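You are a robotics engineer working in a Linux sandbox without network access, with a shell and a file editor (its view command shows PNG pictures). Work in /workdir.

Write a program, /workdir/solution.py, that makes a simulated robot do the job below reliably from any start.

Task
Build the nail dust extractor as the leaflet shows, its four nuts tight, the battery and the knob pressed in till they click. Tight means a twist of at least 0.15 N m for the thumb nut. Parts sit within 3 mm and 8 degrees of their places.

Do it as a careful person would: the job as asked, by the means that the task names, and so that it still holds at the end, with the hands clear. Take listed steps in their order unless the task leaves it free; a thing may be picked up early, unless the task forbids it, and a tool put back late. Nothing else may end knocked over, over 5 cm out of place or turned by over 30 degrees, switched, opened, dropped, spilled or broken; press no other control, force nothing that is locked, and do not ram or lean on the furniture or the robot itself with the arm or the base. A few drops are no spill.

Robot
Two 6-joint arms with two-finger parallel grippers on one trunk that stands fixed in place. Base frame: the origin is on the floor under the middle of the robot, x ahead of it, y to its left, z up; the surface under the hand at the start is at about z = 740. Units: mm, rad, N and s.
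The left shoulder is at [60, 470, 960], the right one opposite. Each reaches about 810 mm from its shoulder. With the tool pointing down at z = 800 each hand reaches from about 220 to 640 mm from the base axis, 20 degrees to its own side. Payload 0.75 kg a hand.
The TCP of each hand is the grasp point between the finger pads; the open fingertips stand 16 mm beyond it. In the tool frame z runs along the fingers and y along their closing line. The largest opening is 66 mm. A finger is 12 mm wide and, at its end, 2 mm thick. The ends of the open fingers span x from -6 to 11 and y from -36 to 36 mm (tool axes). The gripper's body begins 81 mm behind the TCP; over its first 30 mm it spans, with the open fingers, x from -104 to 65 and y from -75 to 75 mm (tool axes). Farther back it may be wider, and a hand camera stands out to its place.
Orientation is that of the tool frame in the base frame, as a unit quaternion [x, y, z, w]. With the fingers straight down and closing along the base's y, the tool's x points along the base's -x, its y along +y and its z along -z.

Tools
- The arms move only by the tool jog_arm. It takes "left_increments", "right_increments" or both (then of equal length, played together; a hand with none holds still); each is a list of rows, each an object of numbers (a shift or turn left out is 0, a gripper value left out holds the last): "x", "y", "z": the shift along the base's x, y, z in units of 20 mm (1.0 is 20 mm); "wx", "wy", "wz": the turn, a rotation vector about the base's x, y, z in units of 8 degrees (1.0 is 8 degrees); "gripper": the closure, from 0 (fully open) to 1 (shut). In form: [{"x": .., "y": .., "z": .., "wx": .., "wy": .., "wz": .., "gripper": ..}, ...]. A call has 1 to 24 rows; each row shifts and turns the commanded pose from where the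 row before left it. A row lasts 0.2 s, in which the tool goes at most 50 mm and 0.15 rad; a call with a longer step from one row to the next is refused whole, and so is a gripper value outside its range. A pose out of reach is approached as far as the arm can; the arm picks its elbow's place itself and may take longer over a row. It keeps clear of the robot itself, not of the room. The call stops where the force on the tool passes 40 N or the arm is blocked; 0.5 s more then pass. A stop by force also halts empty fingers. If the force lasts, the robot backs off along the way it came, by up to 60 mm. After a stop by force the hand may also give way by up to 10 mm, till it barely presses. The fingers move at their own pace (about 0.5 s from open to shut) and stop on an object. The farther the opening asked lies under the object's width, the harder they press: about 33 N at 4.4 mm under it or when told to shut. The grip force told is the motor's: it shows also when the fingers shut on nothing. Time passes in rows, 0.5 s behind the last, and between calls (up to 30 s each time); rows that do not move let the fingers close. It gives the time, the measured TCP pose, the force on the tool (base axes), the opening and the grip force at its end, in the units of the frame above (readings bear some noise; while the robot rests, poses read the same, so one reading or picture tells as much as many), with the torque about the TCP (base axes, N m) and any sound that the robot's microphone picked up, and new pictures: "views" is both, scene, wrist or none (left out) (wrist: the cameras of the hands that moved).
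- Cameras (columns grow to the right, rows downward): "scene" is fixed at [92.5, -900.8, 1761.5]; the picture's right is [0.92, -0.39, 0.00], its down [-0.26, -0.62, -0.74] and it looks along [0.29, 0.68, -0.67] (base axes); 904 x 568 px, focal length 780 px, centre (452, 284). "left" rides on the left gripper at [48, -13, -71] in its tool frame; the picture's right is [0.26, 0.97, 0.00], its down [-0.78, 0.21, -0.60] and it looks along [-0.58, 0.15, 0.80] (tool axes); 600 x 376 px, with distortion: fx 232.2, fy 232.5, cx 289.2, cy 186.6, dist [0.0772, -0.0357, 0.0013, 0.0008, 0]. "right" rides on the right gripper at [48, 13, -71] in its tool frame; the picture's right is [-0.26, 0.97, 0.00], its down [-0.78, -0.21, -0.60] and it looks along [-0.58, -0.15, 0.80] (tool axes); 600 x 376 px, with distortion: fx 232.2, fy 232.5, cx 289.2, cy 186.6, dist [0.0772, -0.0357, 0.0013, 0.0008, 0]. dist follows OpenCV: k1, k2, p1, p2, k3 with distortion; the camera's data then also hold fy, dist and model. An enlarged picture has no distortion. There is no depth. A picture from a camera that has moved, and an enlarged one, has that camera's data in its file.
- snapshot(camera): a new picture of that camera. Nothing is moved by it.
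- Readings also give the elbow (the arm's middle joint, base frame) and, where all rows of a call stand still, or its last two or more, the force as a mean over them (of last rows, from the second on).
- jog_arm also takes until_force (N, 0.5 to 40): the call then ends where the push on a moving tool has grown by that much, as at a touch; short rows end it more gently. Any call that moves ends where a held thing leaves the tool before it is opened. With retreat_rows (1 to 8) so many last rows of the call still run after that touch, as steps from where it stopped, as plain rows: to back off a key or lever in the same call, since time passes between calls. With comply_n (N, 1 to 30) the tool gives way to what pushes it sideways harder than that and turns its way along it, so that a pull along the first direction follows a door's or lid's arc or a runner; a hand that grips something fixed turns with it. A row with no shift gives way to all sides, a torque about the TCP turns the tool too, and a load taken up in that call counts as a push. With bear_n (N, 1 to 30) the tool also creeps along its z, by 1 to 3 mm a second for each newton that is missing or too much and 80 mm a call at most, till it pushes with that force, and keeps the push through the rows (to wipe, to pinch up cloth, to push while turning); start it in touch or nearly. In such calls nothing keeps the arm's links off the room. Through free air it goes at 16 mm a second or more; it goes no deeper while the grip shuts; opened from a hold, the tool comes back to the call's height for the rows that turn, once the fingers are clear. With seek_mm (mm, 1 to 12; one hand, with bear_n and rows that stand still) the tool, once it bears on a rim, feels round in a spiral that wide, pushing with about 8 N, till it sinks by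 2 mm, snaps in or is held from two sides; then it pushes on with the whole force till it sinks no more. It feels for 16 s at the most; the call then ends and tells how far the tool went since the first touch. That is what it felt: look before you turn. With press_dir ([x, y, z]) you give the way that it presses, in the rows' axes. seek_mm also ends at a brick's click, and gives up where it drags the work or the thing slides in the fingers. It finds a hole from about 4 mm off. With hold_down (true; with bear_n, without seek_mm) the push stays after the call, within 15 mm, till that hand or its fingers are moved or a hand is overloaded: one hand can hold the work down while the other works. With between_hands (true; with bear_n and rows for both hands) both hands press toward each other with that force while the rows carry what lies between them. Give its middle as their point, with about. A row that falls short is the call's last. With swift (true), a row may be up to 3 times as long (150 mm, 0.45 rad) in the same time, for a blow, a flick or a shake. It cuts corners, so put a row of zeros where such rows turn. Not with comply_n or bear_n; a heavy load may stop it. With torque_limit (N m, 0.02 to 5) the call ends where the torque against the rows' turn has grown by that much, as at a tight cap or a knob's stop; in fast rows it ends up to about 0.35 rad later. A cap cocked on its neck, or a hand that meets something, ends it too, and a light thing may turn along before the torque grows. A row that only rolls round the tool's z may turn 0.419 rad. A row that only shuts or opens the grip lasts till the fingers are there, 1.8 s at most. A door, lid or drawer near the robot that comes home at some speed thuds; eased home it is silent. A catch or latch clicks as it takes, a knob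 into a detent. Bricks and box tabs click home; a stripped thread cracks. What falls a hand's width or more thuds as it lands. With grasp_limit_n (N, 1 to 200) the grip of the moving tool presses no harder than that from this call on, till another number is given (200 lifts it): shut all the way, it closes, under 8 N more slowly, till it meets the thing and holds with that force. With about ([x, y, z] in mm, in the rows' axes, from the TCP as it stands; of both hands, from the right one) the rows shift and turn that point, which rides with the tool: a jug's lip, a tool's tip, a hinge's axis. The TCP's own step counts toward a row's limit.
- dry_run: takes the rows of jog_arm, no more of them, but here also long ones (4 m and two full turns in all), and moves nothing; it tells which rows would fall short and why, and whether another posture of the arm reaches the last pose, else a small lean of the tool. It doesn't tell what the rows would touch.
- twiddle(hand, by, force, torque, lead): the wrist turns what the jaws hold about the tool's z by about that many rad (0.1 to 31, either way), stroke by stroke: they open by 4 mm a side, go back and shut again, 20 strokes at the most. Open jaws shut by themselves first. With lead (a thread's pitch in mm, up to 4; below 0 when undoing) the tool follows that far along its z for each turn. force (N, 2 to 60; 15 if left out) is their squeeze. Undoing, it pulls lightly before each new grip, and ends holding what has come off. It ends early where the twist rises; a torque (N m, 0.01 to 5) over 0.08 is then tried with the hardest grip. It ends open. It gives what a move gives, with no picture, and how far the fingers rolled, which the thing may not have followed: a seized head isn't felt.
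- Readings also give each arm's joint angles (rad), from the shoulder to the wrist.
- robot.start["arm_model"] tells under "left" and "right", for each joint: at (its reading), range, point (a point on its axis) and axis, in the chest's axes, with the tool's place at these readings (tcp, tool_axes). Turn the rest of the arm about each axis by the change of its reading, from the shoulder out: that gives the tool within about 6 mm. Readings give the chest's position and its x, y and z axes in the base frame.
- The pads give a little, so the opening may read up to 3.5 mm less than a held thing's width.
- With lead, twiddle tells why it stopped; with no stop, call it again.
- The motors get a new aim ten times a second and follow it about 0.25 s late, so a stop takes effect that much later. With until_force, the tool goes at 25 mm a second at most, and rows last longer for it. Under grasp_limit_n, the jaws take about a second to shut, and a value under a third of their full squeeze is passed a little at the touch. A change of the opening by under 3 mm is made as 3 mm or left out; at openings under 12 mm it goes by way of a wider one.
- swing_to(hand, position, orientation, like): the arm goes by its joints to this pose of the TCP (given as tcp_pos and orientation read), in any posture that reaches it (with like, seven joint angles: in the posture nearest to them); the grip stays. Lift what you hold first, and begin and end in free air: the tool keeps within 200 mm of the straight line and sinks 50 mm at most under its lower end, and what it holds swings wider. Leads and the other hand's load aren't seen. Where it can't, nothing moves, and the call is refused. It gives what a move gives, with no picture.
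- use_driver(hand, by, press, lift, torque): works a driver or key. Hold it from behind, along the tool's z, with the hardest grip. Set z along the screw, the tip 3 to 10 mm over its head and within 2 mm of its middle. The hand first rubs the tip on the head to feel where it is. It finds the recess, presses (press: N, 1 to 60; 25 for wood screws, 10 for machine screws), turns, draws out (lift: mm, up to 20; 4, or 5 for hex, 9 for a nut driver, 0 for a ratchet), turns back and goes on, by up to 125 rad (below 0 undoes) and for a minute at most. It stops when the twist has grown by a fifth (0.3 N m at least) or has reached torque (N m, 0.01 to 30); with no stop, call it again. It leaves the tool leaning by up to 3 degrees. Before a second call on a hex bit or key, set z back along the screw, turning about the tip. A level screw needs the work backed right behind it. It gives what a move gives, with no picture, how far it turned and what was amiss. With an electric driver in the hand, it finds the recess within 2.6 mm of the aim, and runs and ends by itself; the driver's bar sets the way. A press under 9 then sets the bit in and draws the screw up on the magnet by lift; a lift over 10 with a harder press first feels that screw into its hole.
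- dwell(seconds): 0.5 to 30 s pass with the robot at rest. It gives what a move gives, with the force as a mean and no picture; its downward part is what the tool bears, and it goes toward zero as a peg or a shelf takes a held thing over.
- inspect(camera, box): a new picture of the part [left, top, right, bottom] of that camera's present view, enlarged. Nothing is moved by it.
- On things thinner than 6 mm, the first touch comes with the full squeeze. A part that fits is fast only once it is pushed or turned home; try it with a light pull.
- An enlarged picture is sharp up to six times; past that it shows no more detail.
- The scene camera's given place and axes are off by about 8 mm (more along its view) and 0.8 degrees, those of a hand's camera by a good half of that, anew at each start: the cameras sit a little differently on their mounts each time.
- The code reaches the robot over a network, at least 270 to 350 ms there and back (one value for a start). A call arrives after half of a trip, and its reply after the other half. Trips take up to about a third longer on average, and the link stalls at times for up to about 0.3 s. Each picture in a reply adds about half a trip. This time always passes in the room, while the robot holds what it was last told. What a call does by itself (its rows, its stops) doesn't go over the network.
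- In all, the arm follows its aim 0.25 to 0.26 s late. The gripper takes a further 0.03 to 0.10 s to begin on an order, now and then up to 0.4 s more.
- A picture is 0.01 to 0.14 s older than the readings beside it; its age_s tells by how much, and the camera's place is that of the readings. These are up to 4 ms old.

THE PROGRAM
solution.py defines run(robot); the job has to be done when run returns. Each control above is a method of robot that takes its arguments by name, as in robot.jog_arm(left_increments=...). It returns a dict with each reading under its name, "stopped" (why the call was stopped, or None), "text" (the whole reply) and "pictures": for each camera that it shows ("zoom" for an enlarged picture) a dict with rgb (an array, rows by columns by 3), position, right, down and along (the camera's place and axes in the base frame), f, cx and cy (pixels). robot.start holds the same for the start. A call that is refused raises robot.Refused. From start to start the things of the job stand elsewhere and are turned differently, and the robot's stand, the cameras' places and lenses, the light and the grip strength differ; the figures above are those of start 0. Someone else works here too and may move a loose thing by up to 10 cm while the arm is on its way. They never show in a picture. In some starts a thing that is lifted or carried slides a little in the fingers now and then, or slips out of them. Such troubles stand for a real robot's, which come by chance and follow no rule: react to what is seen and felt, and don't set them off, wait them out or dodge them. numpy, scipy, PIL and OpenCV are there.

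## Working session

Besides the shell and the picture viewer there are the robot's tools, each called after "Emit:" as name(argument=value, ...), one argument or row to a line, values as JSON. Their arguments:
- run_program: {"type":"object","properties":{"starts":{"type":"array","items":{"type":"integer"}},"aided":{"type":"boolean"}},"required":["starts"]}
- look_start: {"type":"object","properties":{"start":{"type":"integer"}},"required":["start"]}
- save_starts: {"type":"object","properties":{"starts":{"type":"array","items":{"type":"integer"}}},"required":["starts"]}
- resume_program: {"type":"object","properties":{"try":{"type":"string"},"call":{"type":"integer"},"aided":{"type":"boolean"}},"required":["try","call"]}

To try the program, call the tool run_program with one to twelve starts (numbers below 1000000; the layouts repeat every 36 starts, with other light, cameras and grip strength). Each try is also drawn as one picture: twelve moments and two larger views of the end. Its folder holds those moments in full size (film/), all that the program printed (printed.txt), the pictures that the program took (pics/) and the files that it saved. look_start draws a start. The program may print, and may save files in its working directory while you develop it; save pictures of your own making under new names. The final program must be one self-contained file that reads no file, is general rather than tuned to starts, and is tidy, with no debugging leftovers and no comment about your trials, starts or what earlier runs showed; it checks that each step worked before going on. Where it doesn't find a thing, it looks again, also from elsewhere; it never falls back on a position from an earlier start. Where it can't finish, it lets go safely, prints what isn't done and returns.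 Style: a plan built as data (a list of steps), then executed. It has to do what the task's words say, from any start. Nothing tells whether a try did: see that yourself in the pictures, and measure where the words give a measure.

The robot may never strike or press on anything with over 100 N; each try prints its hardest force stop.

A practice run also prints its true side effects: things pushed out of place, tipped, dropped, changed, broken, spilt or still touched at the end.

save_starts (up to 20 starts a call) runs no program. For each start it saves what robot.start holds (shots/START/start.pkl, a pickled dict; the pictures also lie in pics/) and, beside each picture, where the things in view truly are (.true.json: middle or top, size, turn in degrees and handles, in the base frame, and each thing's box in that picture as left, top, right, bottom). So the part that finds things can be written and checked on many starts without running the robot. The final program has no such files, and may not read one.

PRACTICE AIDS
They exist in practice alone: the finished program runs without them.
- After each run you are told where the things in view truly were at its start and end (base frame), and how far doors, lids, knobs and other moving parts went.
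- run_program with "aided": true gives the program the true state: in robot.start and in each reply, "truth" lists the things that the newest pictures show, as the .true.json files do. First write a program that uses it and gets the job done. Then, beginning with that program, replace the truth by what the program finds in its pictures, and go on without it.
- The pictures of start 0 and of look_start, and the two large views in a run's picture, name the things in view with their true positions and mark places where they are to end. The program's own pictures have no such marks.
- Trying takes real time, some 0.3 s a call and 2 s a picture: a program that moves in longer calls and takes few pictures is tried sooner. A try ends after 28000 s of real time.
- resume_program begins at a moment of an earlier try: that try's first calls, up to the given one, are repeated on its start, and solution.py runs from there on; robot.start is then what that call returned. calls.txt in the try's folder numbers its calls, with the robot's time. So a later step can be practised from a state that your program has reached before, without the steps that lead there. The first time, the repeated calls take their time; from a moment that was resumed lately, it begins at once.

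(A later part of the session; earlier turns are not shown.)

```bash
cd /workdir && cat src/e_calibration.py src/f_bench.py src/g_survey.py
```

```text
# ---------------------------------------------------------------- calibration

class Calibration:
    """Finds each arm's joint offsets and camera mount from its views of things that lie flat and still."""
    ARM_DOUBT = np.r_[0.03, 0.03, 0.04, 0.06, 0.04, 0.05, [4.0] * 3, [0.005] * 3]

    def __init__(self, arms):
        self.arms = arms
        self.state = np.zeros(24)
        self.prior = self.state.copy()
        self.doubt = np.tile(self.ARM_DOUBT, 2)
        self.covariance = np.diag(self.doubt ** 2)
        self.marks, self.sightings = {}, []

    def add_mark(self, name, place):
        self.marks[name] = len(self.state)
        values = np.r_[place[:3, 3], yaw_of(place)]
        self.state, self.prior = np.r_[self.state, values], np.r_[self.prior, values]
        self.doubt = np.r_[self.doubt, 40, 40, 1.0, 0.2]
        self.solve(0)

    def mark(self, name, state=None):
        values = (self.state if state is None else state)[self.marks[name]:]
        return flat(values[:3], values[3])

    def seen_from(self, state, arm, angles, name):
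        """The pose of a mark in the camera's frame."""
        values = state[12 * self.arms.index(arm):]
        camera = arm.chain.forward(angles + values[:6]) @ arm.nominal_mount @ pose(values[6:9], spin(values[9:12]))
        return inverse(camera) @ self.mark(name, state)

    def miss(self, arm, angles, name, camera, place):
        """How far the model puts a mark from this place, and how that changes with the model."""
        def error(state):
            return twist_between(place, camera @ self.seen_from(state, arm, angles, name), place[:3, 3])
        now, slopes = error(self.state), np.zeros((6, len(self.state)))
        first = 12 * self.arms.index(arm)
        for i in [*range(first, first + 12), *range(self.marks[name], self.marks[name] + 4)]:
            slopes[:, i] = (error(self.state + 1e-5 * np.eye(len(self.state))[i]) - now) / 1e-5
        return now, slopes

    def expect(self, arm, view, name):
        """Where the view should show a mark, with the covariance of that."""
        place = self.mark(name)
        slopes = self.miss(arm, view.angles, name, view.pose, place)[1]
        return place, slopes @ self.covariance @ slopes.T + moved_spread(spread(1, 0.25), place[:3, 3] - view.eye)

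    def add(self, arm, view, name, fit):
        floor = moved_spread(spread(0.25, 0.06), fit.pose[:3, 3] - view.eye) + spread(0.15, 0.06)
        covariance = np.linalg.inv(fit.information + np.linalg.inv(spread(100, 30))) * 4 + floor
        self.sightings.append((arm, view.angles, name, view.pose, fit.pose, np.linalg.inv(covariance)))
        self.solve()

    def solve(self, rounds=3):
        self.misfits = []
        for i in range(rounds + 1):
            matrix, vector = np.diag(self.doubt ** -2.0), (self.prior - self.state) / self.doubt ** 2
            self.misfits = []
            for *sighting, weight in self.sightings:
                error, slopes = self.miss(*sighting)
                self.misfits.append(error @ weight @ error)
                weight = weight / (1 + (i > 0) * self.misfits[-1] / 20)
                matrix, vector = matrix + slopes.T @ weight @ slopes, vector - slopes.T @ weight @ error
            self.covariance = np.linalg.inv(matrix)
            if rounds:
                self.state = self.state + self.covariance @ vector
        for arm, values in zip(self.arms, self.state[:24].reshape(2, 12)):
            arm.offsets, arm.mount = values[:6].copy(), pose(values[6:9], spin(values[9:]))


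# ---------------------------------------------------------------- the bench

SIGHT = unit([-0.27, 0, 1])


class Bench:
    """Knows where things are, and moves the hands between them."""

    def __init__(self, robot):
        self.arms = [Arm(robot, "left"), Arm(robot, "right")]
        self.calibration = Calibration(self.arms)
        self.housing, self.middle, self.fixtures, self.mats = None, None, [], []
        self.things, self.away = [], []
        self.chance = np.random.default_rng(0)

    def lay_out(self, housing):
        """The housing stands in the middle of the work space; walls, shelves and the leaflet lie beyond that."""
        self.housing, self.middle = housing, carry(housing, (25, -26, 0))
        leaflet = Solid([(x, y, z) for x, z in ((185, 0), (450, 0), (450, 315)) for y in (-400, 350)])
        beyond = [leaflet, box((-400, 600), (600, 700), (0, 800)), box((100, 600), (-900, -615), (0, 800))]
        self.fixtures = [(solid, pose(self.middle)) for solid in beyond] + [(solid, housing) for solid in HOUSING.solids]

    def solids(self, but=()):
        bodies = self.mats + [(thing.kind.shape, thing.pose) for thing in self.things if thing not in but]
        return self.fixtures + [(solid, place) for shape, place in bodies for solid in shape.solids]

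    def room(self, points, but=(), enough=25.0, ground=TABLE):
        """How far each point is from the table and from all that stands on it, up to what is enough."""
        room = np.minimum(points[:, 2] - ground, enough)
        low, high = points.min(0) - enough, points.max(0) + enough
        for solid, place in self.solids(but):
            corners = carry(place, solid.corners)
            if (corners.min(0) < high).all() and (corners.max(0) > low).all():
                room = np.minimum(room, solid.distance(carry(inverse(place), points)))
        return room

    def support(self, spot, span):
        """The height at which a thing this wide lies with its middle over a spot."""
        for shape, place in self.mats:
            x, y, _ = carry(inverse(place), spot)
            if shape is MATS[1][0] and span > 140 and -5 < x < 115 and abs(y - 59) < 22:
                return TABLE + 16
            if abs(x) < 120 and abs(y) < 130:
                return TABLE + 8
        return TABLE

    def in_sight(self, eye, points, but=()):
        shown = np.ones(len(points), bool)
        for solid, place in self.solids(but):
            back = inverse(place)
            shown &= ~solid.hides(carry(back, points), carry(back, eye), 0)
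        return shown

    def way(self, arm, goal):
        """Postures that lead to a pose through free air, the lowest such way; None if there is none."""
        skin, but = arm.skin(), [arm.load]
        ends = np.array([self.room(carry(tool, skin), but).min() for tool in (arm.target, goal)])
        detours = ((0, 700), (860, 590), (900, 590), (950, 590), (900, 480), (980, 450))
        for margin, (level, reach) in itertools.product((22, 10), detours):
            over = [arm.posture(arm.lifted(tool, level, reach)) for tool in (arm.target, goal)] if level else []
            corners = [arm.aim, *over, arm.posture(goal)]
            if any(q is None for q in corners):
                continue
            postures = []
            for a, b in zip(corners, corners[1:]):
                steps = np.abs(b - a) / [0.06, 0.06, 0.11, 0.12, 0.12, 0.13] * (1.5 if arm.load else 1)
                shares = np.linspace(0, 1, int(np.ceil(steps.max() * 1.3)) + 1)[1:]
                postures += [a + (b - a) * (share - np.sin(2 * np.pi * share) / 15) for share in shares]
            tools = [arm.chain.forward(q + arm.offsets) for q in postures]
            gone = np.array([[np.linalg.norm(tool[:3, 3] - end[:3, 3]) for end in (arm.target, goal)] for tool in tools])
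            if all(self.room(carry(tool, skin), but).min() > min(margin, (ends - 3 + far * 0.2).min()) for tool, far in zip(tools, gone)):
                return postures
        return None

    def travel(self, arm, goal):
        """Takes a hand to a pose, with the other one out of the way."""
        for other in self.arms:
            if other is not arm:
                self.park(other)
        if arm in self.away:
            self.away.remove(arm)
        self.go(arm, goal)

    def go(self, arm, goal):
        postures = self.way(arm, goal)
        if postures is None:
            raise Trouble("there is no free way for the %s hand" % arm.side)
        arm.trim = np.zeros(6)
        arm.play(postures or [arm.aim])
        if np.linalg.norm(arm.error[:3]) > 15:
            arm.anchor()

    def park(self, arm):
        if arm not in self.away:
            self.go(arm, hand_pose(arm.chain.shoulder * [0, 0.9, 0] + [320, 0, 1020]))
            self.away.append(arm)

    def aimed(self, arm, target, distance, yaw, lean, roll=0.0):
        """The tool pose that shows a target in the part of the picture that the fingers leave free."""
        tool = hand_pose((0, 0, 0), heading(target - arm.chain.shoulder) + yaw, lean) @ pose(axes=spin([roll, 0, 0]))
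        return shifted(tool, target - carry(tool, arm.nominal_mount[:3, 3] + distance * SIGHT))

    def is_free(self, arm, tool):
        return self.room(carry(tool, arm.skin()), [arm.load]).min() > 22

    def vantage(self, target, distance, unlike=(), but=(), arms=None):
        """An arm and a pose for it that show the target well, from another side than these eyes."""
        options = []
        for arm, yaw, lean in itertools.product(arms or self.arms, np.arange(-3, 4) * 0.5, np.arange(-3, 4) * 0.2):
            tool = self.aimed(arm, target, distance, yaw, lean)
            q, eye = arm.posture(tool), arm.camera(tool)[:3, 3]
            if q is not None:
                sight = unit(eye - target)
                apart = min([np.arccos(np.clip(sight @ unit(other - target), -1, 1)) for other in unlike], default=1)
                cost = (np.abs(q - arm.aim).max() + 1.5 * (arm in self.away) + 4 * abs(np.arccos(sight[2]) - 0.35)
                        + 15 * max(0, 0.55 - apart))
                options.append((cost, arm, tool, eye))
        around = target + 8 * compass(4)
        for _, arm, tool, eye in sorted(options, key=lambda option: option[0]):
            if self.in_sight(eye, around, but).all() and self.is_free(arm, tool) and self.way(arm, tool) is not None:
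                return arm, tool
        raise Trouble("no hand can look at %.0f, %.0f" % tuple(target[:2]))


# ---------------------------------------------------------------- finding the housing

HOUSING_CORNERS = np.array([(x, y, 60) for x in (-82, 132) for y in (-134, 82)])


def merit(fit):
    return fit.quality * min(1, fit.count / 300)


def find_housing(bench):
    """Looks over the table till the housing shows, and makes it the mark for the calibration."""
    arm = bench.arms[0]
    for place, lean in (((350, 100, 1040), 0), ((370, 200, 1060), 0.2), ((330, 30, 1060), 0.25), ((300, 150, 1080), 0.1)):
        bench.travel(arm, hand_pose(place, 0, lean))
        view = arm.look()
        guesses = search([view], HOUSING, grid([470, 80, TABLE], 130, 200, 8), np.radians(np.arange(-180, 180, 5.0)), 8)
        fit = max((Fit([view], HOUSING, guess, moved_spread(spread(9, 4), guess[:3, 3] - view.eye)
                       + spread([10, 10, 1], [0.1, 0.1, 4])) for _, guess in guesses), key=merit)
        if merit(fit) > 0.48:
            bench.calibration.add_mark("housing", flat([*fit.pose[:2, 3], TABLE], yaw_of(fit.pose)))
            bench.calibration.add(arm, view, "housing", fit)
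            bench.lay_out(bench.calibration.mark("housing"))
            return
    raise Trouble("the housing isn't to be seen")


def telling_poses(bench, arm, count):
    """Poses from which a view of the housing tells most about the arm."""
    calibration, options = bench.calibration, []
    target = carry(bench.housing, (20, -30, 50))
    for _ in range(2500):
        distance, *angles = bench.chance.uniform([200, -2, -0.4, -0.5], [420, 2, 0.8, 0.5])
        tool = bench.aimed(arm, target, distance, *angles)
        q = arm.posture(tool)
        if q is not None and abs(q[3]) < 1 and len(options) < 250 and bench.room(carry(tool, arm.skin()), enough=70).min() > 60:
            camera = arm.camera(tool)
            noise = moved_spread(spread(0.25, 0.06), target - camera[:3, 3]) + spread(distance ** 2 / 3e5, distance / 3000)
            options.append((tool, calibration.miss(arm, q, "housing", camera, bench.housing)[1], noise))
    doubt, chosen = calibration.covariance, []
    while options and len(chosen) < count:
        gains = [np.linalg.det(slopes @ doubt @ slopes.T + noise) / np.linalg.det(noise) for _, slopes, noise in options]
        tool, slopes, noise = options.pop(np.argmax(gains))
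        doubt = doubt - doubt @ slopes.T @ np.linalg.solve(slopes @ doubt @ slopes.T + noise, slopes @ doubt)
        chosen.append(arm.posture(tool))
    return chosen


def sight_housing(bench, arm):
    """Adds the present view of the housing to the calibration; tells whether that worked."""
    view = arm.look()
    guess, doubt = bench.calibration.expect(arm, view, "housing")
    twists = bench.chance.multivariate_normal(np.zeros(6), doubt, 25 if np.trace(doubt[:3, :3]) > 50 else 2)
    starts = [guess] + [nudged(guess, twist, guess[:3, 3]) for twist in twists]
    fit = max((Fit([view], HOUSING, guess, doubt, start=start) for start in starts), key=merit)
    fit = Fit([arm.zoom(carry(fit.pose, HOUSING_CORNERS), 12), view], HOUSING, guess, doubt * 25, Fit.FINE, fit.pose)
    if merit(fit) > 0.48:
        bench.calibration.add(arm, view, "housing", fit)
        bench.lay_out(bench.calibration.mark("housing"))
    return merit(fit) > 0.48


def calibrate(bench):
    for arm in bench.arms:
        arm.anchor()
    find_housing(bench)
    for arm in bench.arms:
        missing = 9
        for _ in range(3):
            postures = telling_poses(bench, arm, missing)
            while postures:
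                q = postures.pop(np.argmin([np.abs(q - arm.aim).max() for q in postures]))
                goal = arm.chain.forward(q + arm.offsets)
                if bench.way(arm, goal) is not None:
                    bench.travel(arm, goal)
                    missing -= sight_housing(bench, arm)
        if missing > 2:
            raise Trouble("the %s arm can't be calibrated" % arm.side)
        arm.slack = 1.5


# ---------------------------------------------------------------- finding the parts

def work_space(bench):
    """Spots all over the table where parts may lie."""
    spots = grid(bench.middle + [0, -20, 12], 200, 560, 20)
    return spots[bench.room(spots, bench.things, 11) > 10]


def sweep(bench, spots):
    """Views that between them show these spots, but for stray ones."""
    lens = {arm: View(arm.lens, None) for arm in bench.arms}
    least = len(spots) // 50
    while len(spots) > least:
        options = []
        for _ in range(600):
            arm = bench.arms[bench.chance.integers(2)]
            target = spots[bench.chance.integers(len(spots))]
            tool = bench.aimed(arm, target, *bench.chance.uniform([280, -1.6, -0.5], [340, 1.6, 0.45]))
            q, view = arm.posture(tool), lens[arm]
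            if q is not None:
                view.pose = arm.camera(tool)
                pixels, sights = view.project(spots), view.eye - spots
                shown = ((np.abs(pixels - [290, 56]) < [270, 46]).all(1) & (np.linalg.norm(sights, axis=1) < 430)
                         & (np.linalg.norm(sights[:, :2], axis=1) < 0.9 * sights[:, 2]))
                effort = 1.5 + np.abs(q - arm.aim).max() + 2 * (arm in bench.away)
                options.append((shown.sum() / effort, arm, tool, shown))
        for _, arm, tool, shown in sorted(options, key=lambda option: -option[0]):
            shown &= bench.in_sight(arm.camera(tool)[:3, 3], spots)
            if shown.any() and bench.is_free(arm, tool) and bench.way(arm, tool) is not None:
                break
        else:
            return
        bench.travel(arm, tool)
        spots = spots[~shown]
        yield arm.look()


def find_mats(bench, views):
    """The mats beside the housing, which the fingers mustn't land on."""
    for shape, offset in MATS:
        spot = bench.middle + offset
        near = [view.behind(bench.solids()) for view in
                sorted(views, key=lambda view: -view.shows(grid(spot, 150, 150, 30)).sum())[:8]]
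        guesses = search(near, shape, grid(spot, 80, 80, 6), np.radians(np.arange(-24, 25, 2.0)), 4, 3)
        fit = max((Fit(near, shape, guess, spread([6, 6, 1], [0.1, 0.1, 2]), Fit.WIDE) for _, guess in guesses),
                  key=lambda fit: fit.quality)
        if fit.quality > 0.3:
            yield shape, flat([*fit.pose[:2, 3], TABLE], yaw_of(fit.pose))
```

```bash
cd /workdir && cat src/h_finder.py src/i_planner.py src/j_worker.py
```

```text
def around(middle, half):
    return np.array([middle + half * np.array([x, y, 0]) for x in (-1, 1) for y in (-1, 1)])


def stride_of(views, kind, place):
    """The size in pixels of the smallest detail worth fitting."""
    scale = min(view.focal[0] / view.depth(place[:3, 3]) for view in views)
    return float(np.clip(scale * kind.shape.step / 3.5, 1, 2.5))


def evidence(fit, kind):
    """Grows with the length of the edges that the pictures bear out, and shrinks with that of the others."""
    return (fit.support - 0.45 * fit.count) * kind.shape.step


def refit(views, kind, guess, doubt, blurs=Fit.NEAR):
    return Fit(views, kind.shape, guess, doubt, blurs, stride=stride_of(views, kind, guess))


def rivals_at(view, spot, kinds, reach):
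    """The best fits near a spot of these kinds of parts, in the ways that they may lie, each with its kind."""
    rivals = []
    for kind in kinds:
        places = grid([*spot[:2], TABLE + 5], reach, reach, kind.shape.step * 1.5)
        doubt = spread([3, 3, 5], [1.5, 1.5, 8] if kind.radius < 15 else [6, 6, 8])
        for i, stance in enumerate(kind.stances):
            span = 2 * np.pi / (kind.turns if kind.turns and i in (0, 2) else 1)
            yaws = np.arange(0, span, 0.13 if kind.turns else 0.26) if kind.turns or i == 1 else np.zeros(1)
            fits = [refit([view], kind, guess, doubt, Fit.WIDE) for _, guess in search([view], kind.shape, places, yaws, 4, 3, stance)]
            rivals += [(fit, kind) for fit in sorted(fits, key=lambda fit: -evidence(fit, kind))[:2] if fit.quality > 0.38]
    return sorted(rivals, key=lambda rival: -evidence(*rival))[:8]


def settled(views, kind, guess):
    """The fit to several views; a level one, unless a tilted one is clearly better."""
    fit = refit(views, kind, guess, spread([4, 4, 6], 8), Fit.WIDE)
    middle, upright = carry(fit.pose, kind.middle), fit.pose[:3, np.abs(fit.pose[2, :3]).argmax()]
    if not kind.turns and abs(fit.pose[2, 2]) < 0.7:
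        level = flat(middle, heading(fit.pose[:3, 2])) @ pose(axes=kind.stances[1][:3, :3]) @ pose(-kind.middle)
    else:
        level = nudged(fit.pose, np.r_[0, 0, 0, np.cross(upright * np.sign(upright[2]), UP)], middle)
    level = refit(views, kind, level, spread(3, [0.05, 0.05, 5]))
    fit = level if level.support > 0.96 * fit.support else fit
    singles = [refit([view], kind, fit.pose, spread(0.4, 0.2), Fit.FINE) for view in views]
    fit.support, fit.count = sum(single.support for single in singles), sum(single.count for single in singles)
    return fit


def verdict(views, rivals):
    """The rival that the views bear out best. A part is taken to stand upright unless they clearly tell otherwise."""
    def weight(rival):
        return evidence(*rival) * (1.0 if is_upright(rival[0].pose) else 0.85)
    return max(((settled(views, kind, fit.pose), kind) for fit, kind in rivals), key=weight)


class Finder:
    """Finds the parts on the table."""
    GOOD = 0.52

    def __init__(self, bench):
        self.bench = bench

    def missing(self, kind):
        return KIT[kind] - sum(thing.kind is kind for thing in self.bench.things)

    def unexplained(self, eye, spots):
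        bench = self.bench
        inside = (np.abs(spots - bench.middle - [0, -20, 0])[:, :2] < [230, 600]).all(1)
        return inside & bench.in_sight(eye, spots) & (bench.room(spots, enough=5) > 3)

    def colour_clues(self, views, colour):
        clues = []
        for view in views:
            for name, pixel, area in view.patches():
                spot = view.on_level(pixel, TABLE + 12)
                if name == colour and PATCH_AREAS[name][0] < area < PATCH_AREAS[name][1]:
                    clues.append((area * min(1, (380 / np.linalg.norm(spot - view.eye)) ** 6), view.eye, spot[0]))
        spots, weights = np.reshape([clue[2] for clue in clues], (-1, 3)), np.array([clue[0] for clue in clues])
        for _, eye, spot in clues:
            near = np.linalg.norm(spots - spot, axis=1) < 0.4 * np.sqrt(PATCH_AREAS[colour][1])
            yield weights[near].sum(), eye, weights[near] @ spots[near] / weights[near].sum()

    def edge_clues(self, views, kind):
        for view in views:
            spots = grid(self.bench.middle + [0, -20, 10], 200, 560, 9)
            spots = spots[view.shows(spots) & (np.linalg.norm(spots - view.eye, axis=1) < 400)]
            spots = spots[self.bench.room(spots + 5 * UP, enough=15) > 14] if len(spots) else spots
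            if len(spots):
                score, place = search([view], kind.shape, spots, np.radians(np.arange(0, 180, 10)), 1, 3)[0]
                yield score, view.eye, place[:3, 3]

    def examine(self, spot, kinds):
        """Looks at a spot from two sides; gives the part of these kinds that lies there, if any."""
        radius = max(kind.radius for kind in kinds)
        first, arm = self.close_up(spot, radius, 18 + 0.45 * radius)
        rivals = rivals_at(first, spot, kinds, 10 + 0.45 * radius)
        if not rivals:
            return None
        fit, kind = rivals[0]
        second, _ = self.close_up(carry(fit.pose, kind.middle), kind.radius, 22, [first.eye], [arm])
        fit, kind = verdict([first, second], rivals)
        return Thing(kind, fit.pose, fit.covariance) if fit.quality > self.GOOD else None

    def close_up(self, spot, radius, margin, unlike=(), arms=None, but=()):
        arm, tool = self.bench.vantage(spot, 165 + 1.9 * radius, unlike, but, arms)
        self.bench.travel(arm, tool)
        return arm.zoom(around(spot, radius + margin)), arm

    def gather(self, views):
        """Follows up what these views show of the missing parts."""
        for kind in KIT:
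            if not self.missing(kind):
                continue
            clues = self.colour_clues(views, kind.colour) if kind.colour else self.edge_clues(views, kind)
            tried = []
            for _, eye, spot in sorted(clues, key=lambda clue: -clue[0]):
                fresh = all(np.linalg.norm(spot - other) > 8 + 0.4 * kind.radius for other in tried)
                if self.missing(kind) and len(tried) < KIT[kind] + 6 and fresh and self.unexplained(eye, spot[None])[0]:
                    tried.append(spot)
                    self.follow_up(spot, kind)

    def follow_up(self, spot, kind):
        kinds = [other for other in KIT if other is kind or kind.colour and other.colour == kind.colour and self.missing(other)]
        try:
            thing = self.examine(spot, kinds)
        except Stopped:
            raise
        except Trouble:
            return
        if thing and self.bench.room(thing.middle[None]).min() > 2:
            self.bench.things.append(thing)

    def survey(self, near=None):
        """Searches till all the parts are known, first near a place if one is given."""
        for attempt in range(4):
            if not any(self.missing(kind) for kind in KIT):
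                return
            spots = work_space(self.bench)
            if near is not None and attempt == 0:
                spots = spots[np.linalg.norm((spots - near)[:, :2], axis=1) < 140]
            views = list(sweep(self.bench, spots))
            self.gather(views)
            if near is None and not self.bench.mats:
                self.bench.mats = list(find_mats(self.bench, views))


# ---------------------------------------------------------------- grips

LEANS = np.radians(np.arange(-40, 51, 5))


def grips_of(kind, place):
    """The tool poses in a part's frame by which it can be taken as it lies, and the widths that they hold."""
    axis = np.abs(place[2, :3]).argmax()
    up = np.eye(3)[axis] * np.sign(place[2, axis])
    along = np.eye(3)[2 if axis == 0 else 0]
    axes = np.column_stack([along, np.cross(up, along), up])
    extent = np.abs(axes.T) @ kind.size
    foot = pose(kind.middle - up * extent[2] / 2, axes)
    if kind.handle and axis == 2:
        sides = [(yaw, kind.width) for yaw in np.arange(24) * np.pi / 12]
    else:
        sides = [(i * np.pi / 2, extent[1 - i % 2]) for i in range(4) if extent[1 - i % 2] < 50 and (kind.turns or i % 2 == 0)]
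    if is_upright(place) and not kind.handle:
        sides = [(0, kind.width), (np.pi, kind.width)]
    grips, widths = [], []
    for (yaw, width), lean in itertools.product(sides, LEANS):
        tool = hand_pose((0, 0, 0), yaw, lean)
        corner = 5 * abs(np.sin(lean))
        if is_upright(place):
            tip = kind.lowest + corner
            middle = max(tip + 1.5, (kind.lowest + kind.highest) / 2)
        else:
            middle = extent[2] / 2
            tip = max(middle - 3.5 * np.cos(lean), 1.2 + corner)
        pad = FINGERTIP - UP * (middle - tip) / np.cos(lean)
        grips.append(foot @ shifted(tool, middle * UP - carry(tool, pad)))
        widths.append(width)
    return np.array(grips), np.array(widths)


def stances_near(kind, place):
    """The stances that one carry can give a part that lies so, and that don't take it farther from upright."""
    tilt = tilt_of(place)
    return [stance for stance in kind.stances if tilt - 2.2 < tilt_of(stance) < min(tilt + 0.7, 2.2)]


def strain(arm, tools, rise):
    """How awkward each of these tool poses is for an arm; infinite where it plainly can't take them."""
    wrists = tools[..., :3, 3] - arm.chain.LINKS[5, 2] * tools[..., :3, 2] - arm.chain.shoulder
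    stretch = np.maximum(np.linalg.norm(wrists, axis=-1), np.linalg.norm(wrists + rise * UP, axis=-1))
    lean = np.arccos(np.clip(-tools[..., 2, 2], -1, 1))
    outwards = -(tools[..., :2, 0] * wrists[..., :2]).sum(-1) / np.linalg.norm(wrists[..., :2], axis=-1)
    cost = 2.5 * lean ** 2 + 0.8 * lean + 0.25 * (1 - outwards) + (np.maximum(stretch - 560, 0) / 45) ** 2
    return np.where((stretch < 600) & (lean < 0.96) & (np.abs(tools[..., 2, 1]) < 0.35), cost, np.inf)


class Carry:
    """One way to take a part somewhere: the arm, the grip, the width held, the opening before it, and the goal."""

    def __init__(self, thing, arm, grip, width, opening, goal, cost):
        self.thing, self.arm, self.grip, self.width, self.opening = thing, arm, grip, width, opening
        self.goal, self.cost, self.last = goal, cost, True


class Planner:
    """Chooses arms, grips, and places to put a part down on its way."""
    REGRIP = 1.5

    def __init__(self, bench, shunned=()):
        """shunned: tool poses at which a grip has failed."""
        self.bench, self.shunned = bench, shunned
        self.known = {}

    def fits(self, arm, tool, gap, rise, but):
        """Whether the hand can come straight down to a pose from so far above it."""
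        key = (arm.side, gap, rise, tool.round(2).tobytes())
            self.known[key] = all(arm.posture(raised(tool, height)) is not None for height in (0, rise, -12))
            if self.known[key]:
                skin = hand_skin(gap)
                points, need = carry(tool, skin), np.clip(0.07 * (16 - skin[:, 2]) - 3, -3, 8)
                self.known[key] = (points[:, 2] - TABLE > need + 8 * (skin[:, 2] < -20)).all() and all(
                    (self.bench.room(points + height * UP, but, 12, -100) > np.maximum(need + 2, 1.0)).all()
                    for height in (0, 8, 20, 40))

    def efforts(self, takes, puts, rise):
        """The cost for each arm of each pair of tool poses."""
        costs = np.array([0.6 * strain(arm, takes, 40) + strain(arm, puts, rise) + 0.1 * (arm in self.bench.away)
                          for arm in self.bench.arms])
        for tool in self.shunned:
            near = np.linalg.norm(takes[..., :3, 3] - tool[:3, 3], axis=-1) < 30
            costs += 1.5 * near * (takes[..., :3, 1] @ tool[:3, 1]) ** 4
        return costs

    def direct(self, thing, place, goals, rise, play):
        """The easiest carry from a place to one of the goals, where the fingers open by play; None if there is none."""
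        grips, widths = grips_of(thing.kind, place)
        takes, puts = place @ grips, np.array(goals)[:, None] @ grips
        costs = self.efforts(takes, puts, rise)
        for index in np.argsort(costs, axis=None)[:np.isfinite(costs).sum()]:
            a, goal, grip = np.unravel_index(index, costs.shape)
            arm, width = self.bench.arms[a], widths[grip]
            opening = next((width + more for more in (13, 7) if self.fits(arm, takes[grip], width + more, 40, [thing])), None)
            if opening and self.fits(arm, puts[goal, grip], width + play, rise, [thing]):
                return Carry(thing, arm, grips[grip], width, opening, goals[goal], costs[a, goal, grip])
        return None

    def resting_places(self, thing, stance):
        """For each free spot, the poses in which a part can lie there in this stance."""
        bench, half = self.bench, np.abs(stance[:3, :3]) @ thing.kind.size / 2
        floor = grid([*bench.middle[:2], TABLE], 320, 480, 4)
        free = [(bench.room(floor + level * UP, [thing], 8) > 5.5) & (floor[:, 0] > bench.middle[0] - 180) for level in (6, 14, 22, 30)]
        outline = np.array(list(itertools.product(*(np.linspace(-h, h, int(h / 3) + 2) for h in half[:2]), [0])))
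        for spot in grid([*bench.middle[:2], 0], 175, 350, 25):
            spot[2] = bench.support(spot, 2 * half[:2].min())
            level, places = int(spot[2] - TABLE) // 8, []
            for yaw in np.arange(24) * np.pi / 12:
                x, y, _ = np.rint((carry(flat(spot, yaw), outline) - floor[0]) / 4).astype(int).T
                if free[level][161 * y + x].all() and free[level + 1][161 * y + x].all():
                    places.append(flat(spot, yaw) @ stance)
            if places:
                yield np.array(places)

    def route(self, thing, goals, rise, play):
        """The first carry of the easiest way to one of the goals, with at most one stop; None if there is none."""
        kind, best = thing.kind, self.direct(thing, thing.pose, goals, rise, play)
        if best and best.cost < self.REGRIP + 0.8:
            return best
        stops, grips = [], grips_of(kind, thing.pose)[0]
        for stance in stances_near(kind, thing.pose):
            next_grips = grips_of(kind, stance)[0]
            puts = np.array(goals)[:, None] @ next_grips
            ends = np.array([strain(arm, puts, rise).min(0) for arm in self.bench.arms])
            for places in self.resting_places(thing, stance):
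                there = self.efforts(thing.pose @ grips, places[:, None] @ grips, 40).min((0, 2))
                onwards = np.array([0.6 * strain(arm, places[:, None] @ next_grips, 40) for arm in self.bench.arms])
                costs = self.REGRIP + 0.6 * there + (onwards + ends[:, None]).min((0, 2))
                stops += [(costs[i], places[i]) for i in np.argsort(costs)[:2]]
        for bound, place in sorted(stops, key=lambda stop: stop[0])[:60]:
            if bound + 0.2 > (best.cost if best else 50):
                break
            first = self.direct(thing, thing.pose, [raised(place, 2 * (tilt_of(place @ inverse(thing.pose)) > 1))], 40, 6)
            second = first and self.direct(thing, place, goals, rise, play)
            if second and (not best or self.REGRIP + 0.6 * first.cost + second.cost < best.cost):
                best, first.last, first.cost = first, False, self.REGRIP + 0.6 * first.cost + second.cost
        return best

    def next_carry(self, things, goals, rise, play):
        """What to do first to get one of these like parts to one of the goals."""
        def cost_of(how):
            return how.cost if how else np.inf
        things = sorted(things, key=lambda thing: cost_of(self.direct(thing, thing.pose, goals, rise, play)))
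        for thing in things:
            how = self.route(thing, goals, rise, play)
            if not how and not is_upright(thing.pose):
                spots = sorted(self.resting_places(thing, np.eye(4)), key=lambda places: abs(places[0, 1, 3] - self.bench.middle[1]))
                how = self.route(thing, [raised(place, 2) for places in spots[:40:4] for place in places[::2]], 40, 6)
                if how:
                    how.last = False
            if how:
                return how
        raise Trouble("no hand can get the %s to its place" % things[0].kind.name)


# ---------------------------------------------------------------- handling

class Lost(Trouble):
    """A part that isn't where it was, on the table or in the hand."""


class Worker:
    """Takes parts up and puts them down."""

    def __init__(self, robot):
        self.bench = Bench(robot)
        self.finder = Finder(self.bench)

    def close_view(self, arm, kind, place, margin):
        return arm.zoom(carry(place, kind.middle + (kind.corners - kind.middle) * (1 + margin / kind.radius)), 2)

    def check_place(self, arm, thing):
        """Makes sure from above that a part still lies where it did, and tells its place more exactly."""
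        view = self.close_view(arm, thing.kind, thing.pose, 10)
        tilt = 0.3 if thing.kind.radius < 15 else 1
        fit = refit([view], thing.kind, thing.pose, spread([2, 2, 0.8], [tilt, tilt, 2]), Fit.WIDE)
        if fit.quality < 0.5:
            raise Lost("the %s has moved" % thing.kind.name)
        thing.pose = fit.pose

    def check_load(self, arm):
        """Makes sure that a part is still in the hand, and tells how it sits there."""
        kind = arm.load.kind
        if arm.gap < arm.width - 5:
            raise Lost("the %s has left the hand" % kind.name)
        view = self.close_view(arm, kind, arm.tool @ arm.grip, 8)
        view.tinted = kind is not SPACER
        fit = refit([view], kind, view.tool @ arm.grip, spread([1.2, 1.2, 0.7], 1.5))
        arm.grip = inverse(view.tool) @ fit.pose

    def take(self, how):
        arm, thing, kind = how.arm, how.thing, how.thing.kind
        arm.open_to(how.opening)
        self.bench.travel(arm, raised(thing.pose @ how.grip, 40))
        self.check_place(arm, thing)
        arm.descend(thing.pose @ how.grip, 1.0)
        arm.open_to(0, grasp_limit_n=kind.squeeze)
        offset = (inverse(arm.tool) @ thing.pose @ how.grip)[:3, 3]
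        if not -5 < arm.gap - how.width < 2.5:
            raise Lost("the fingers missed the %s" % kind.name)
        arm.load, arm.grip, arm.width = thing, shifted(inverse(how.grip), offset * [1, 0, 1]), how.width
        arm.slide(raised(arm.target, 40), 6)
        self.check_load(arm)

    def let_go(self, arm, rise, play=6):
        arm.relieve()
        arm.load.pose = arm.tool @ arm.grip
        arm.open_to(arm.width + play)
        arm.load = None
        arm.slide(raised(arm.target, rise), 8)

    def set_down(self, arm, place):
        """Puts what a hand holds down by touch."""
        thing = arm.load
        self.bench.travel(arm, raised(place @ inverse(arm.grip), 40))
        self.check_load(arm)
        tool = place @ inverse(arm.grip)
        arm.descend(raised(tool, 5), 1.5)
        arm.sink(tool[2, 3] - 6, 1.5, 3)
        self.let_go(arm, 40)

    def housing_from(self, arm):
        """The housing's pose as it shows from here."""
        view = arm.look()
        view = view.behind((solid, thing.pose) for thing in self.bench.things if thing.seated for solid in thing.kind.shape.solids)
        view.covers += view.load
        return Fit([view], HOUSING, self.bench.housing, spread([1.5, 1.5, 0.5], [0.1, 0.1, 0.4]), Fit.FINE)

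    def fetch(self, kind, goal, rise, play):
        """Gets a part into a hand that can take it to the goal."""
        for _ in range(4):
            things = [thing for thing in self.bench.things if thing.kind is kind and not thing.seated]
            how = Planner(self.bench).next_carry(things, kind.alike(goal), rise, play)
            self.take(how)
            if how.last:
                return how
            self.set_down(how.arm, how.goal)
        raise Trouble("the %s doesn't get within reach" % kind.name)
```

```bash
cd /workdir && cat dev/harness.py dev/x_put.py dev/x_t1.py dev/x_t4.py dev/off.py dev/build.py dev/mont.py
```

```text
import pickle,time,os,traceback
np.set_printoptions(suppress=True,precision=1,linewidth=220)
LOG=open('log.txt','w')
def log(*a): print(*a,file=LOG,flush=True)
DEG=np.array([1,1,1,57.3,57.3,57.3])
def keep(v,gap=66): return dict(rgb=v.rgb,pose=v.pose,f=v.focal,c=v.centre,lens=v.lens,tool=v.tool,gap=gap)
class Proxy:
    def __init__(s,r): s._r=r; s.start=r.start; s.n=0; s.last=r.start
    def __getattr__(s,name):
        f=getattr(s._r,name)
        def call(**k):
            s.n+=1; r=f(**k); s.last=r
            if r.get('stopped'): log('   STOP',s.n,name,r['stopped'])
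            if 'click' in r['text'] or 'thud' in r['text'] or 'crack' in r['text'] or r.get('sound'): log('   SOUND',s.n,r.get('sound'),[l for l in r['text'].split('\n') if 'ound' in l])
            return r
        return call
def plain(o,memo):
    if isinstance(o,Proxy): return ('@robot',)
    if isinstance(o,Kind): return ('@kind',o.name)
    if isinstance(o,(list,tuple)): return type(o)(plain(x,memo) for x in o)
    if isinstance(o,dict): return {k:plain(x,memo) for k,x in o.items()}
    if isinstance(o,Shape): return ('@mat',[m[0] for m in MATS].index(o))
    if type(o).__name__ in globals() and hasattr(o,'__dict__'):
        if id(o) in memo: return ('@ref',id(o))
        memo[id(o)]=o; return ('@obj',id(o),type(o).__name__,plain(o.__dict__,memo))
    return o
def unplain(o,memo,robot):
    if isinstance(o,tuple) and o and isinstance(o[0],str) and o[0][:1]=='@':
        if o[0]=='@robot': return robot
        if o[0]=='@kind': return [k for k in KIT if k.name==o[1]][0]
        if o[0]=='@mat': return MATS[o[1]][0]
        if o[0]=='@ref': return memo[o[1]]
        x=object.__new__(globals()[o[2]]); memo[o[1]]=x; x.__dict__.update(unplain(o[3],memo,robot)); return x
    if isinstance(o,(list,tuple)): return type(o)(unplain(x,memo,robot) for x in o)
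    if isinstance(o,dict): return {k:unplain(x,memo,robot) for k,x in o.items()}
    return o
def checkpoint(P,w,tag):
    pickle.dump((P.n,plain(w,{})),open(f'ck_{tag}.pkl','wb')); log(f'CK {tag} call {P.n} t {max(a.reply["time"] for a in w.bench.arms)}')
def restore(P,path):
    P.n,d=pickle.load(open(path,'rb')); return unplain(d,{},P)
def overlay(v,shape,P,name,text=''):
    im=v.rgb[...,::-1].copy()
    for p in edge_pixels(v,shape,P)[1]: cv2.circle(im,(int(p[0]*16),int(p[1]*16)),12,(0,0,255),-1,cv2.LINE_AA,4)
    cv2.putText(im,text,(3,14),0,.5,(0,255,255),1); cv2.imwrite(name+'.jpg',im)

def run(robot):
    global PX
    PX=Proxy(robot)
    try: main(PX)
    except Exception: log(traceback.format_exc()); print(traceback.format_exc()[-300:])
    pickle.dump(REC,open('rec.pkl','wb'))
def peek(arm,pts,shapes=(),name='p'):
    v=arm.zoom(pts); im=v.rgb[...,::-1].copy()
    for shape,P in shapes:
        for p in edge_pixels(v,shape,P)[1]: cv2.circle(im,(int(p[0]*16),int(p[1]*16)),12,(0,0,255),-1,cv2.LINE_AA,4)
    cv2.imwrite('f_%04d%s.jpg'%(PX.n,name),im); return v
_refit=refit; TRACE=[False]; REC=[]
def refit(views,kind,guess,doubt,blurs=Fit.NEAR):
    f=_refit(views,kind,guess,doubt,blurs)
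    if TRACE[0]:
        log('   fit',kind.name,'q%.2f'%f.quality,f.count,twist_between(guess,f.pose,guess[:3,3])*DEG); overlay(views[0],kind.shape,f.pose,'f_%04d'%PX.n,kind.name)
    return f
_play=Arm.play
def play(self,*a,**k):
    _play(self,*a,**k)
    REC.append((self.side,self.chain.solve(self.command),self.angles,np.r_[self.reading('ft_force'),self.reading('ft_torque')],self.way.copy(),self.aim))
    if TRACE[0]: log('     ',PX.n,'z%.1f'%self.target[2,3],'err',self.error*DEG,'F',np.array(self.reading('ft_force')),'gap',self.gap)
Arm.play=play
_take=Worker.take
def take(self,how):
    log('TAKE',how.thing.kind.name,how.thing.pose[:3,3],how.arm.side,'lean %.0f'%np.degrees(np.arccos(-(how.thing.pose@how.grip)[2,2].clip(-1,1))),'->%.0f'%np.degrees(np.arccos(-(how.goal@how.grip)[2,2].clip(-1,1))),'cost %.1f'%how.cost,how.last or how.goal[:3,3],'call',PX.n); _take(self,how); log('  gap',how.arm.gap,how.arm.reading('grasp_force'))
Worker.take=take
def put(w,kind,seat,entry,release=0,peeks=False,play=6,hold=False):
    b=w.bench; goal=b.housing@raised(seat,release); rise=max(entry-release+22,POST_TOP+15-seat[2,3]-release)
    how=w.fetch(kind,goal,rise,play); arm=how.arm; th=how.thing
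    local=inverse(b.housing)@how.goal
    b.travel(arm,raised(how.goal@inverse(arm.grip),rise))
    w.check_load(arm); f=w.housing_from(arm); log('  housing q%.2f'%f.quality,f.count,twist_between(b.housing,f.pose,how.goal[:3,3])*DEG)
    tool=f.pose@local@inverse(arm.grip)
    arm.descend(raised(tool,entry-release+2.5),.6)
    if peeks: peek(arm,carry(arm.tool@arm.grip,kind.corners*1.2),[(HOUSING,f.pose)])
    ok=arm.sink(tool[2,3]+max(0,entry-release-6),2.5,6) and arm.sink(tool[2,3]-(0 if release else 5),4,6)
    log('  ok',ok,'height over seat',(arm.tool@arm.grip)[2,3]-(f.pose@seat)[2,3])
    if peeks: peek(arm,carry(arm.tool@arm.grip,kind.corners*1.2),[(kind.shape,arm.tool@arm.grip)])
    if not hold: w.let_go(arm,rise,play); th.seated=True; th.pose=raised(how.goal,-release)
    return arm,th
_take=Worker.take
def take(self,how):
    log('TAKE',how.thing.kind.name,how.thing.pose[:3,3],how.arm.side,'lean %.0f'%np.degrees(np.arccos(-(how.thing.pose@how.grip)[2,2].clip(-1,1))),'->%.0f'%np.degrees(np.arccos(-(how.goal@how.grip)[2,2].clip(-1,1))),'cost %.1f'%how.cost,how.last or how.goal[:3,3],'call',PX.n); _take(self,how); log('  gap',how.arm.gap,how.arm.reading('grasp_force'))
Worker.take=take
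def put(w,kind,seat,entry,release=0,peeks=False,play=6,hold=False):
    b=w.bench; goal=b.housing@raised(seat,release); rise=max(entry-release+22,POST_TOP+15-seat[2,3]-release)
    how=w.fetch(kind,goal,rise,play); arm=how.arm; th=how.thing
    local=inverse(b.housing)@how.goal
    b.travel(arm,raised(how.goal@inverse(arm.grip),rise))
    w.check_load(arm); f=w.housing_from(arm); log('  housing q%.2f'%f.quality,f.count,twist_between(b.housing,f.pose,how.goal[:3,3])*DEG)
    tool=f.pose@local@inverse(arm.grip)
    arm.descend(raised(tool,entry-release+2.5),.6)
    if peeks: peek(arm,carry(arm.tool@arm.grip,kind.corners*1.2),[(HOUSING,f.pose)])
    ok=arm.sink(tool[2,3]+max(0,entry-release-6),2.5,6) and arm.sink(tool[2,3]-(0 if release else 5),4,6)
    log('  ok',ok,'height over seat',(arm.tool@arm.grip)[2,3]-(f.pose@seat)[2,3])
    if peeks: peek(arm,carry(arm.tool@arm.grip,kind.corners*1.2),[(kind.shape,arm.tool@arm.grip)])
    if not hold: w.let_go(arm,rise,play); th.seated=True; th.pose=raised(how.goal,-release)
    return arm,th
def main(P):
    w=restore(P,'/workdir/runs/019_start15/ck_fan.pkl'); b=w.bench; TRACE[0]=True
    for x,y in POSTS: put(w,SPACER,pose((x,y,43.5)),POST_TOP-43.5,33)
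    checkpoint(P,w,'spacers')
    put(w,FRAME,pose((0,0,53.5)),POST_TOP-53.5,peeks=True); checkpoint(P,w,'frame')
    for y in (26.7,-26.7): put(w,CASSETTE,pose((0,y,55.5)),10,peeks=True)
    checkpoint(P,w,'cass')
    put(w,GRILLE,pose((0,0,76.5)),12,peeks=True); checkpoint(P,w,'grille')
def st(arm,tag,ref):
    T=arm.tool; tq=np.array(arm.reading('ft_torque'))@arm.read_pose()[:3,2]
    log('  ',tag,PX.n,'z %.2f'%(T[2,3]-ref),'err',arm.error*DEG,'F',np.array(arm.reading('ft_force')),'tq %.2f'%tq,'lag5 %.0f'%(1000*(arm.chain.solve(arm.command)-arm.angles)[5]),'gap',arm.gap,arm.reading('grasp_force'))
def main(P):
    w=restore(P,'/workdir/runs/020_start15/ck_grille.pkl'); b=w.bench; TRACE[0]=True
    seat=pose((-52.5,52.5,78)); how=w.fetch(NUT,b.housing@seat,33,8); arm=how.arm
    b.travel(arm,raised(how.goal@inverse(arm.grip),33)); w.check_load(arm); f=w.housing_from(arm)
    tool=f.pose@inverse(b.housing)@how.goal@inverse(arm.grip); ref=tool[2,3]; axis=(f.pose@seat)[:3,3]
    arm.descend(raised(tool,13),.6); arm.sink(ref,1,3); st(arm,'touch',ref); TRACE[0]=False
    peek(arm,around(axis+8*UP,20)); checkpoint(P,w,'touch')
    base=arm.target; total=0
    def at(a,dz=0): return nudged(base,np.r_[0,0,dz,0,0,a],axis)
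    start=0
    for k in range(12):
        for a in np.arange(start-.4,-1.7,-.4):
            dz=arm.tool[2,3]-base[2,3]-1.5
            arm.follow([at(a+.27,dz),at(a+.13,dz),at(a,dz)]); total+=.4; st(arm,'turn %.1f'%total,ref)
            tq=np.array(arm.reading('ft_torque'))@arm.read_pose()[:3,2]
            if abs(tq)>.3: break
        else:
            arm.relieve(); dz=arm.target[2,3]-base[2,3]; arm.open_to(30); st(arm,'open',ref); peek(arm,around(axis+8*UP,20)); start=1.2
            arm.follow([at(x,dz) for x in np.linspace(a,start,24)]); arm.open_to(0,grasp_limit_n=15); st(arm,'shut',ref); continue
        break
    arm.open_to(30); peek(arm,around(axis+8*UP,20)); arm.load=None; arm.slide(raised(arm.target,40),8)
import os; os.chdir('/workdir/out')
exec(open('/workdir/dev/ld.py').read())
exec(open('/workdir/dev/harness.py').read())
class _R: start=None
PX=Proxy(_R())
def ck(run,tag): return restore(PX,f'/workdir/runs/{run}/ck_{tag}.pkl')
import json
def pic(path):
    d=json.load(open(path+'.json')); d['rgb']=cv2.imread(path+'.png')[...,::-1].copy(); return d
import sys,glob
s=''.join(open(f).read() for f in sorted(glob.glob('/workdir/src/*.py')))
for f in sys.argv[1:]: s+='\n\n'+open(f'/workdir/dev/{f}.py').read()
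compile(s,'solution.py','exec'); open('/workdir/solution.py','w').write(s)
import sys,cv2,numpy as np
# mont.py out cols scale files...
out,cols,sc=sys.argv[1],int(sys.argv[2]),float(sys.argv[3])
ims=[]
for f in sys.argv[4:]:
    im=cv2.imread(f); im=cv2.resize(im,None,fx=sc,fy=sc,interpolation=cv2.INTER_AREA if sc<1 else cv2.INTER_CUBIC)
    cv2.putText(im,f.split('/')[-1][:-4],(3,14),0,.5,(0,255,255),1); ims.append(im)
h=max(i.shape[0] for i in ims); w=max(i.shape[1] for i in ims)
rows=(len(ims)+cols-1)//cols
M=np.zeros((rows*h,cols*w,3),np.uint8)
for k,i in enumerate(ims): M[k//cols*h:k//cols*h+i.shape[0],k%cols*w:k%cols*w+i.shape[1]]=i
cv2.imwrite(out,M)
```

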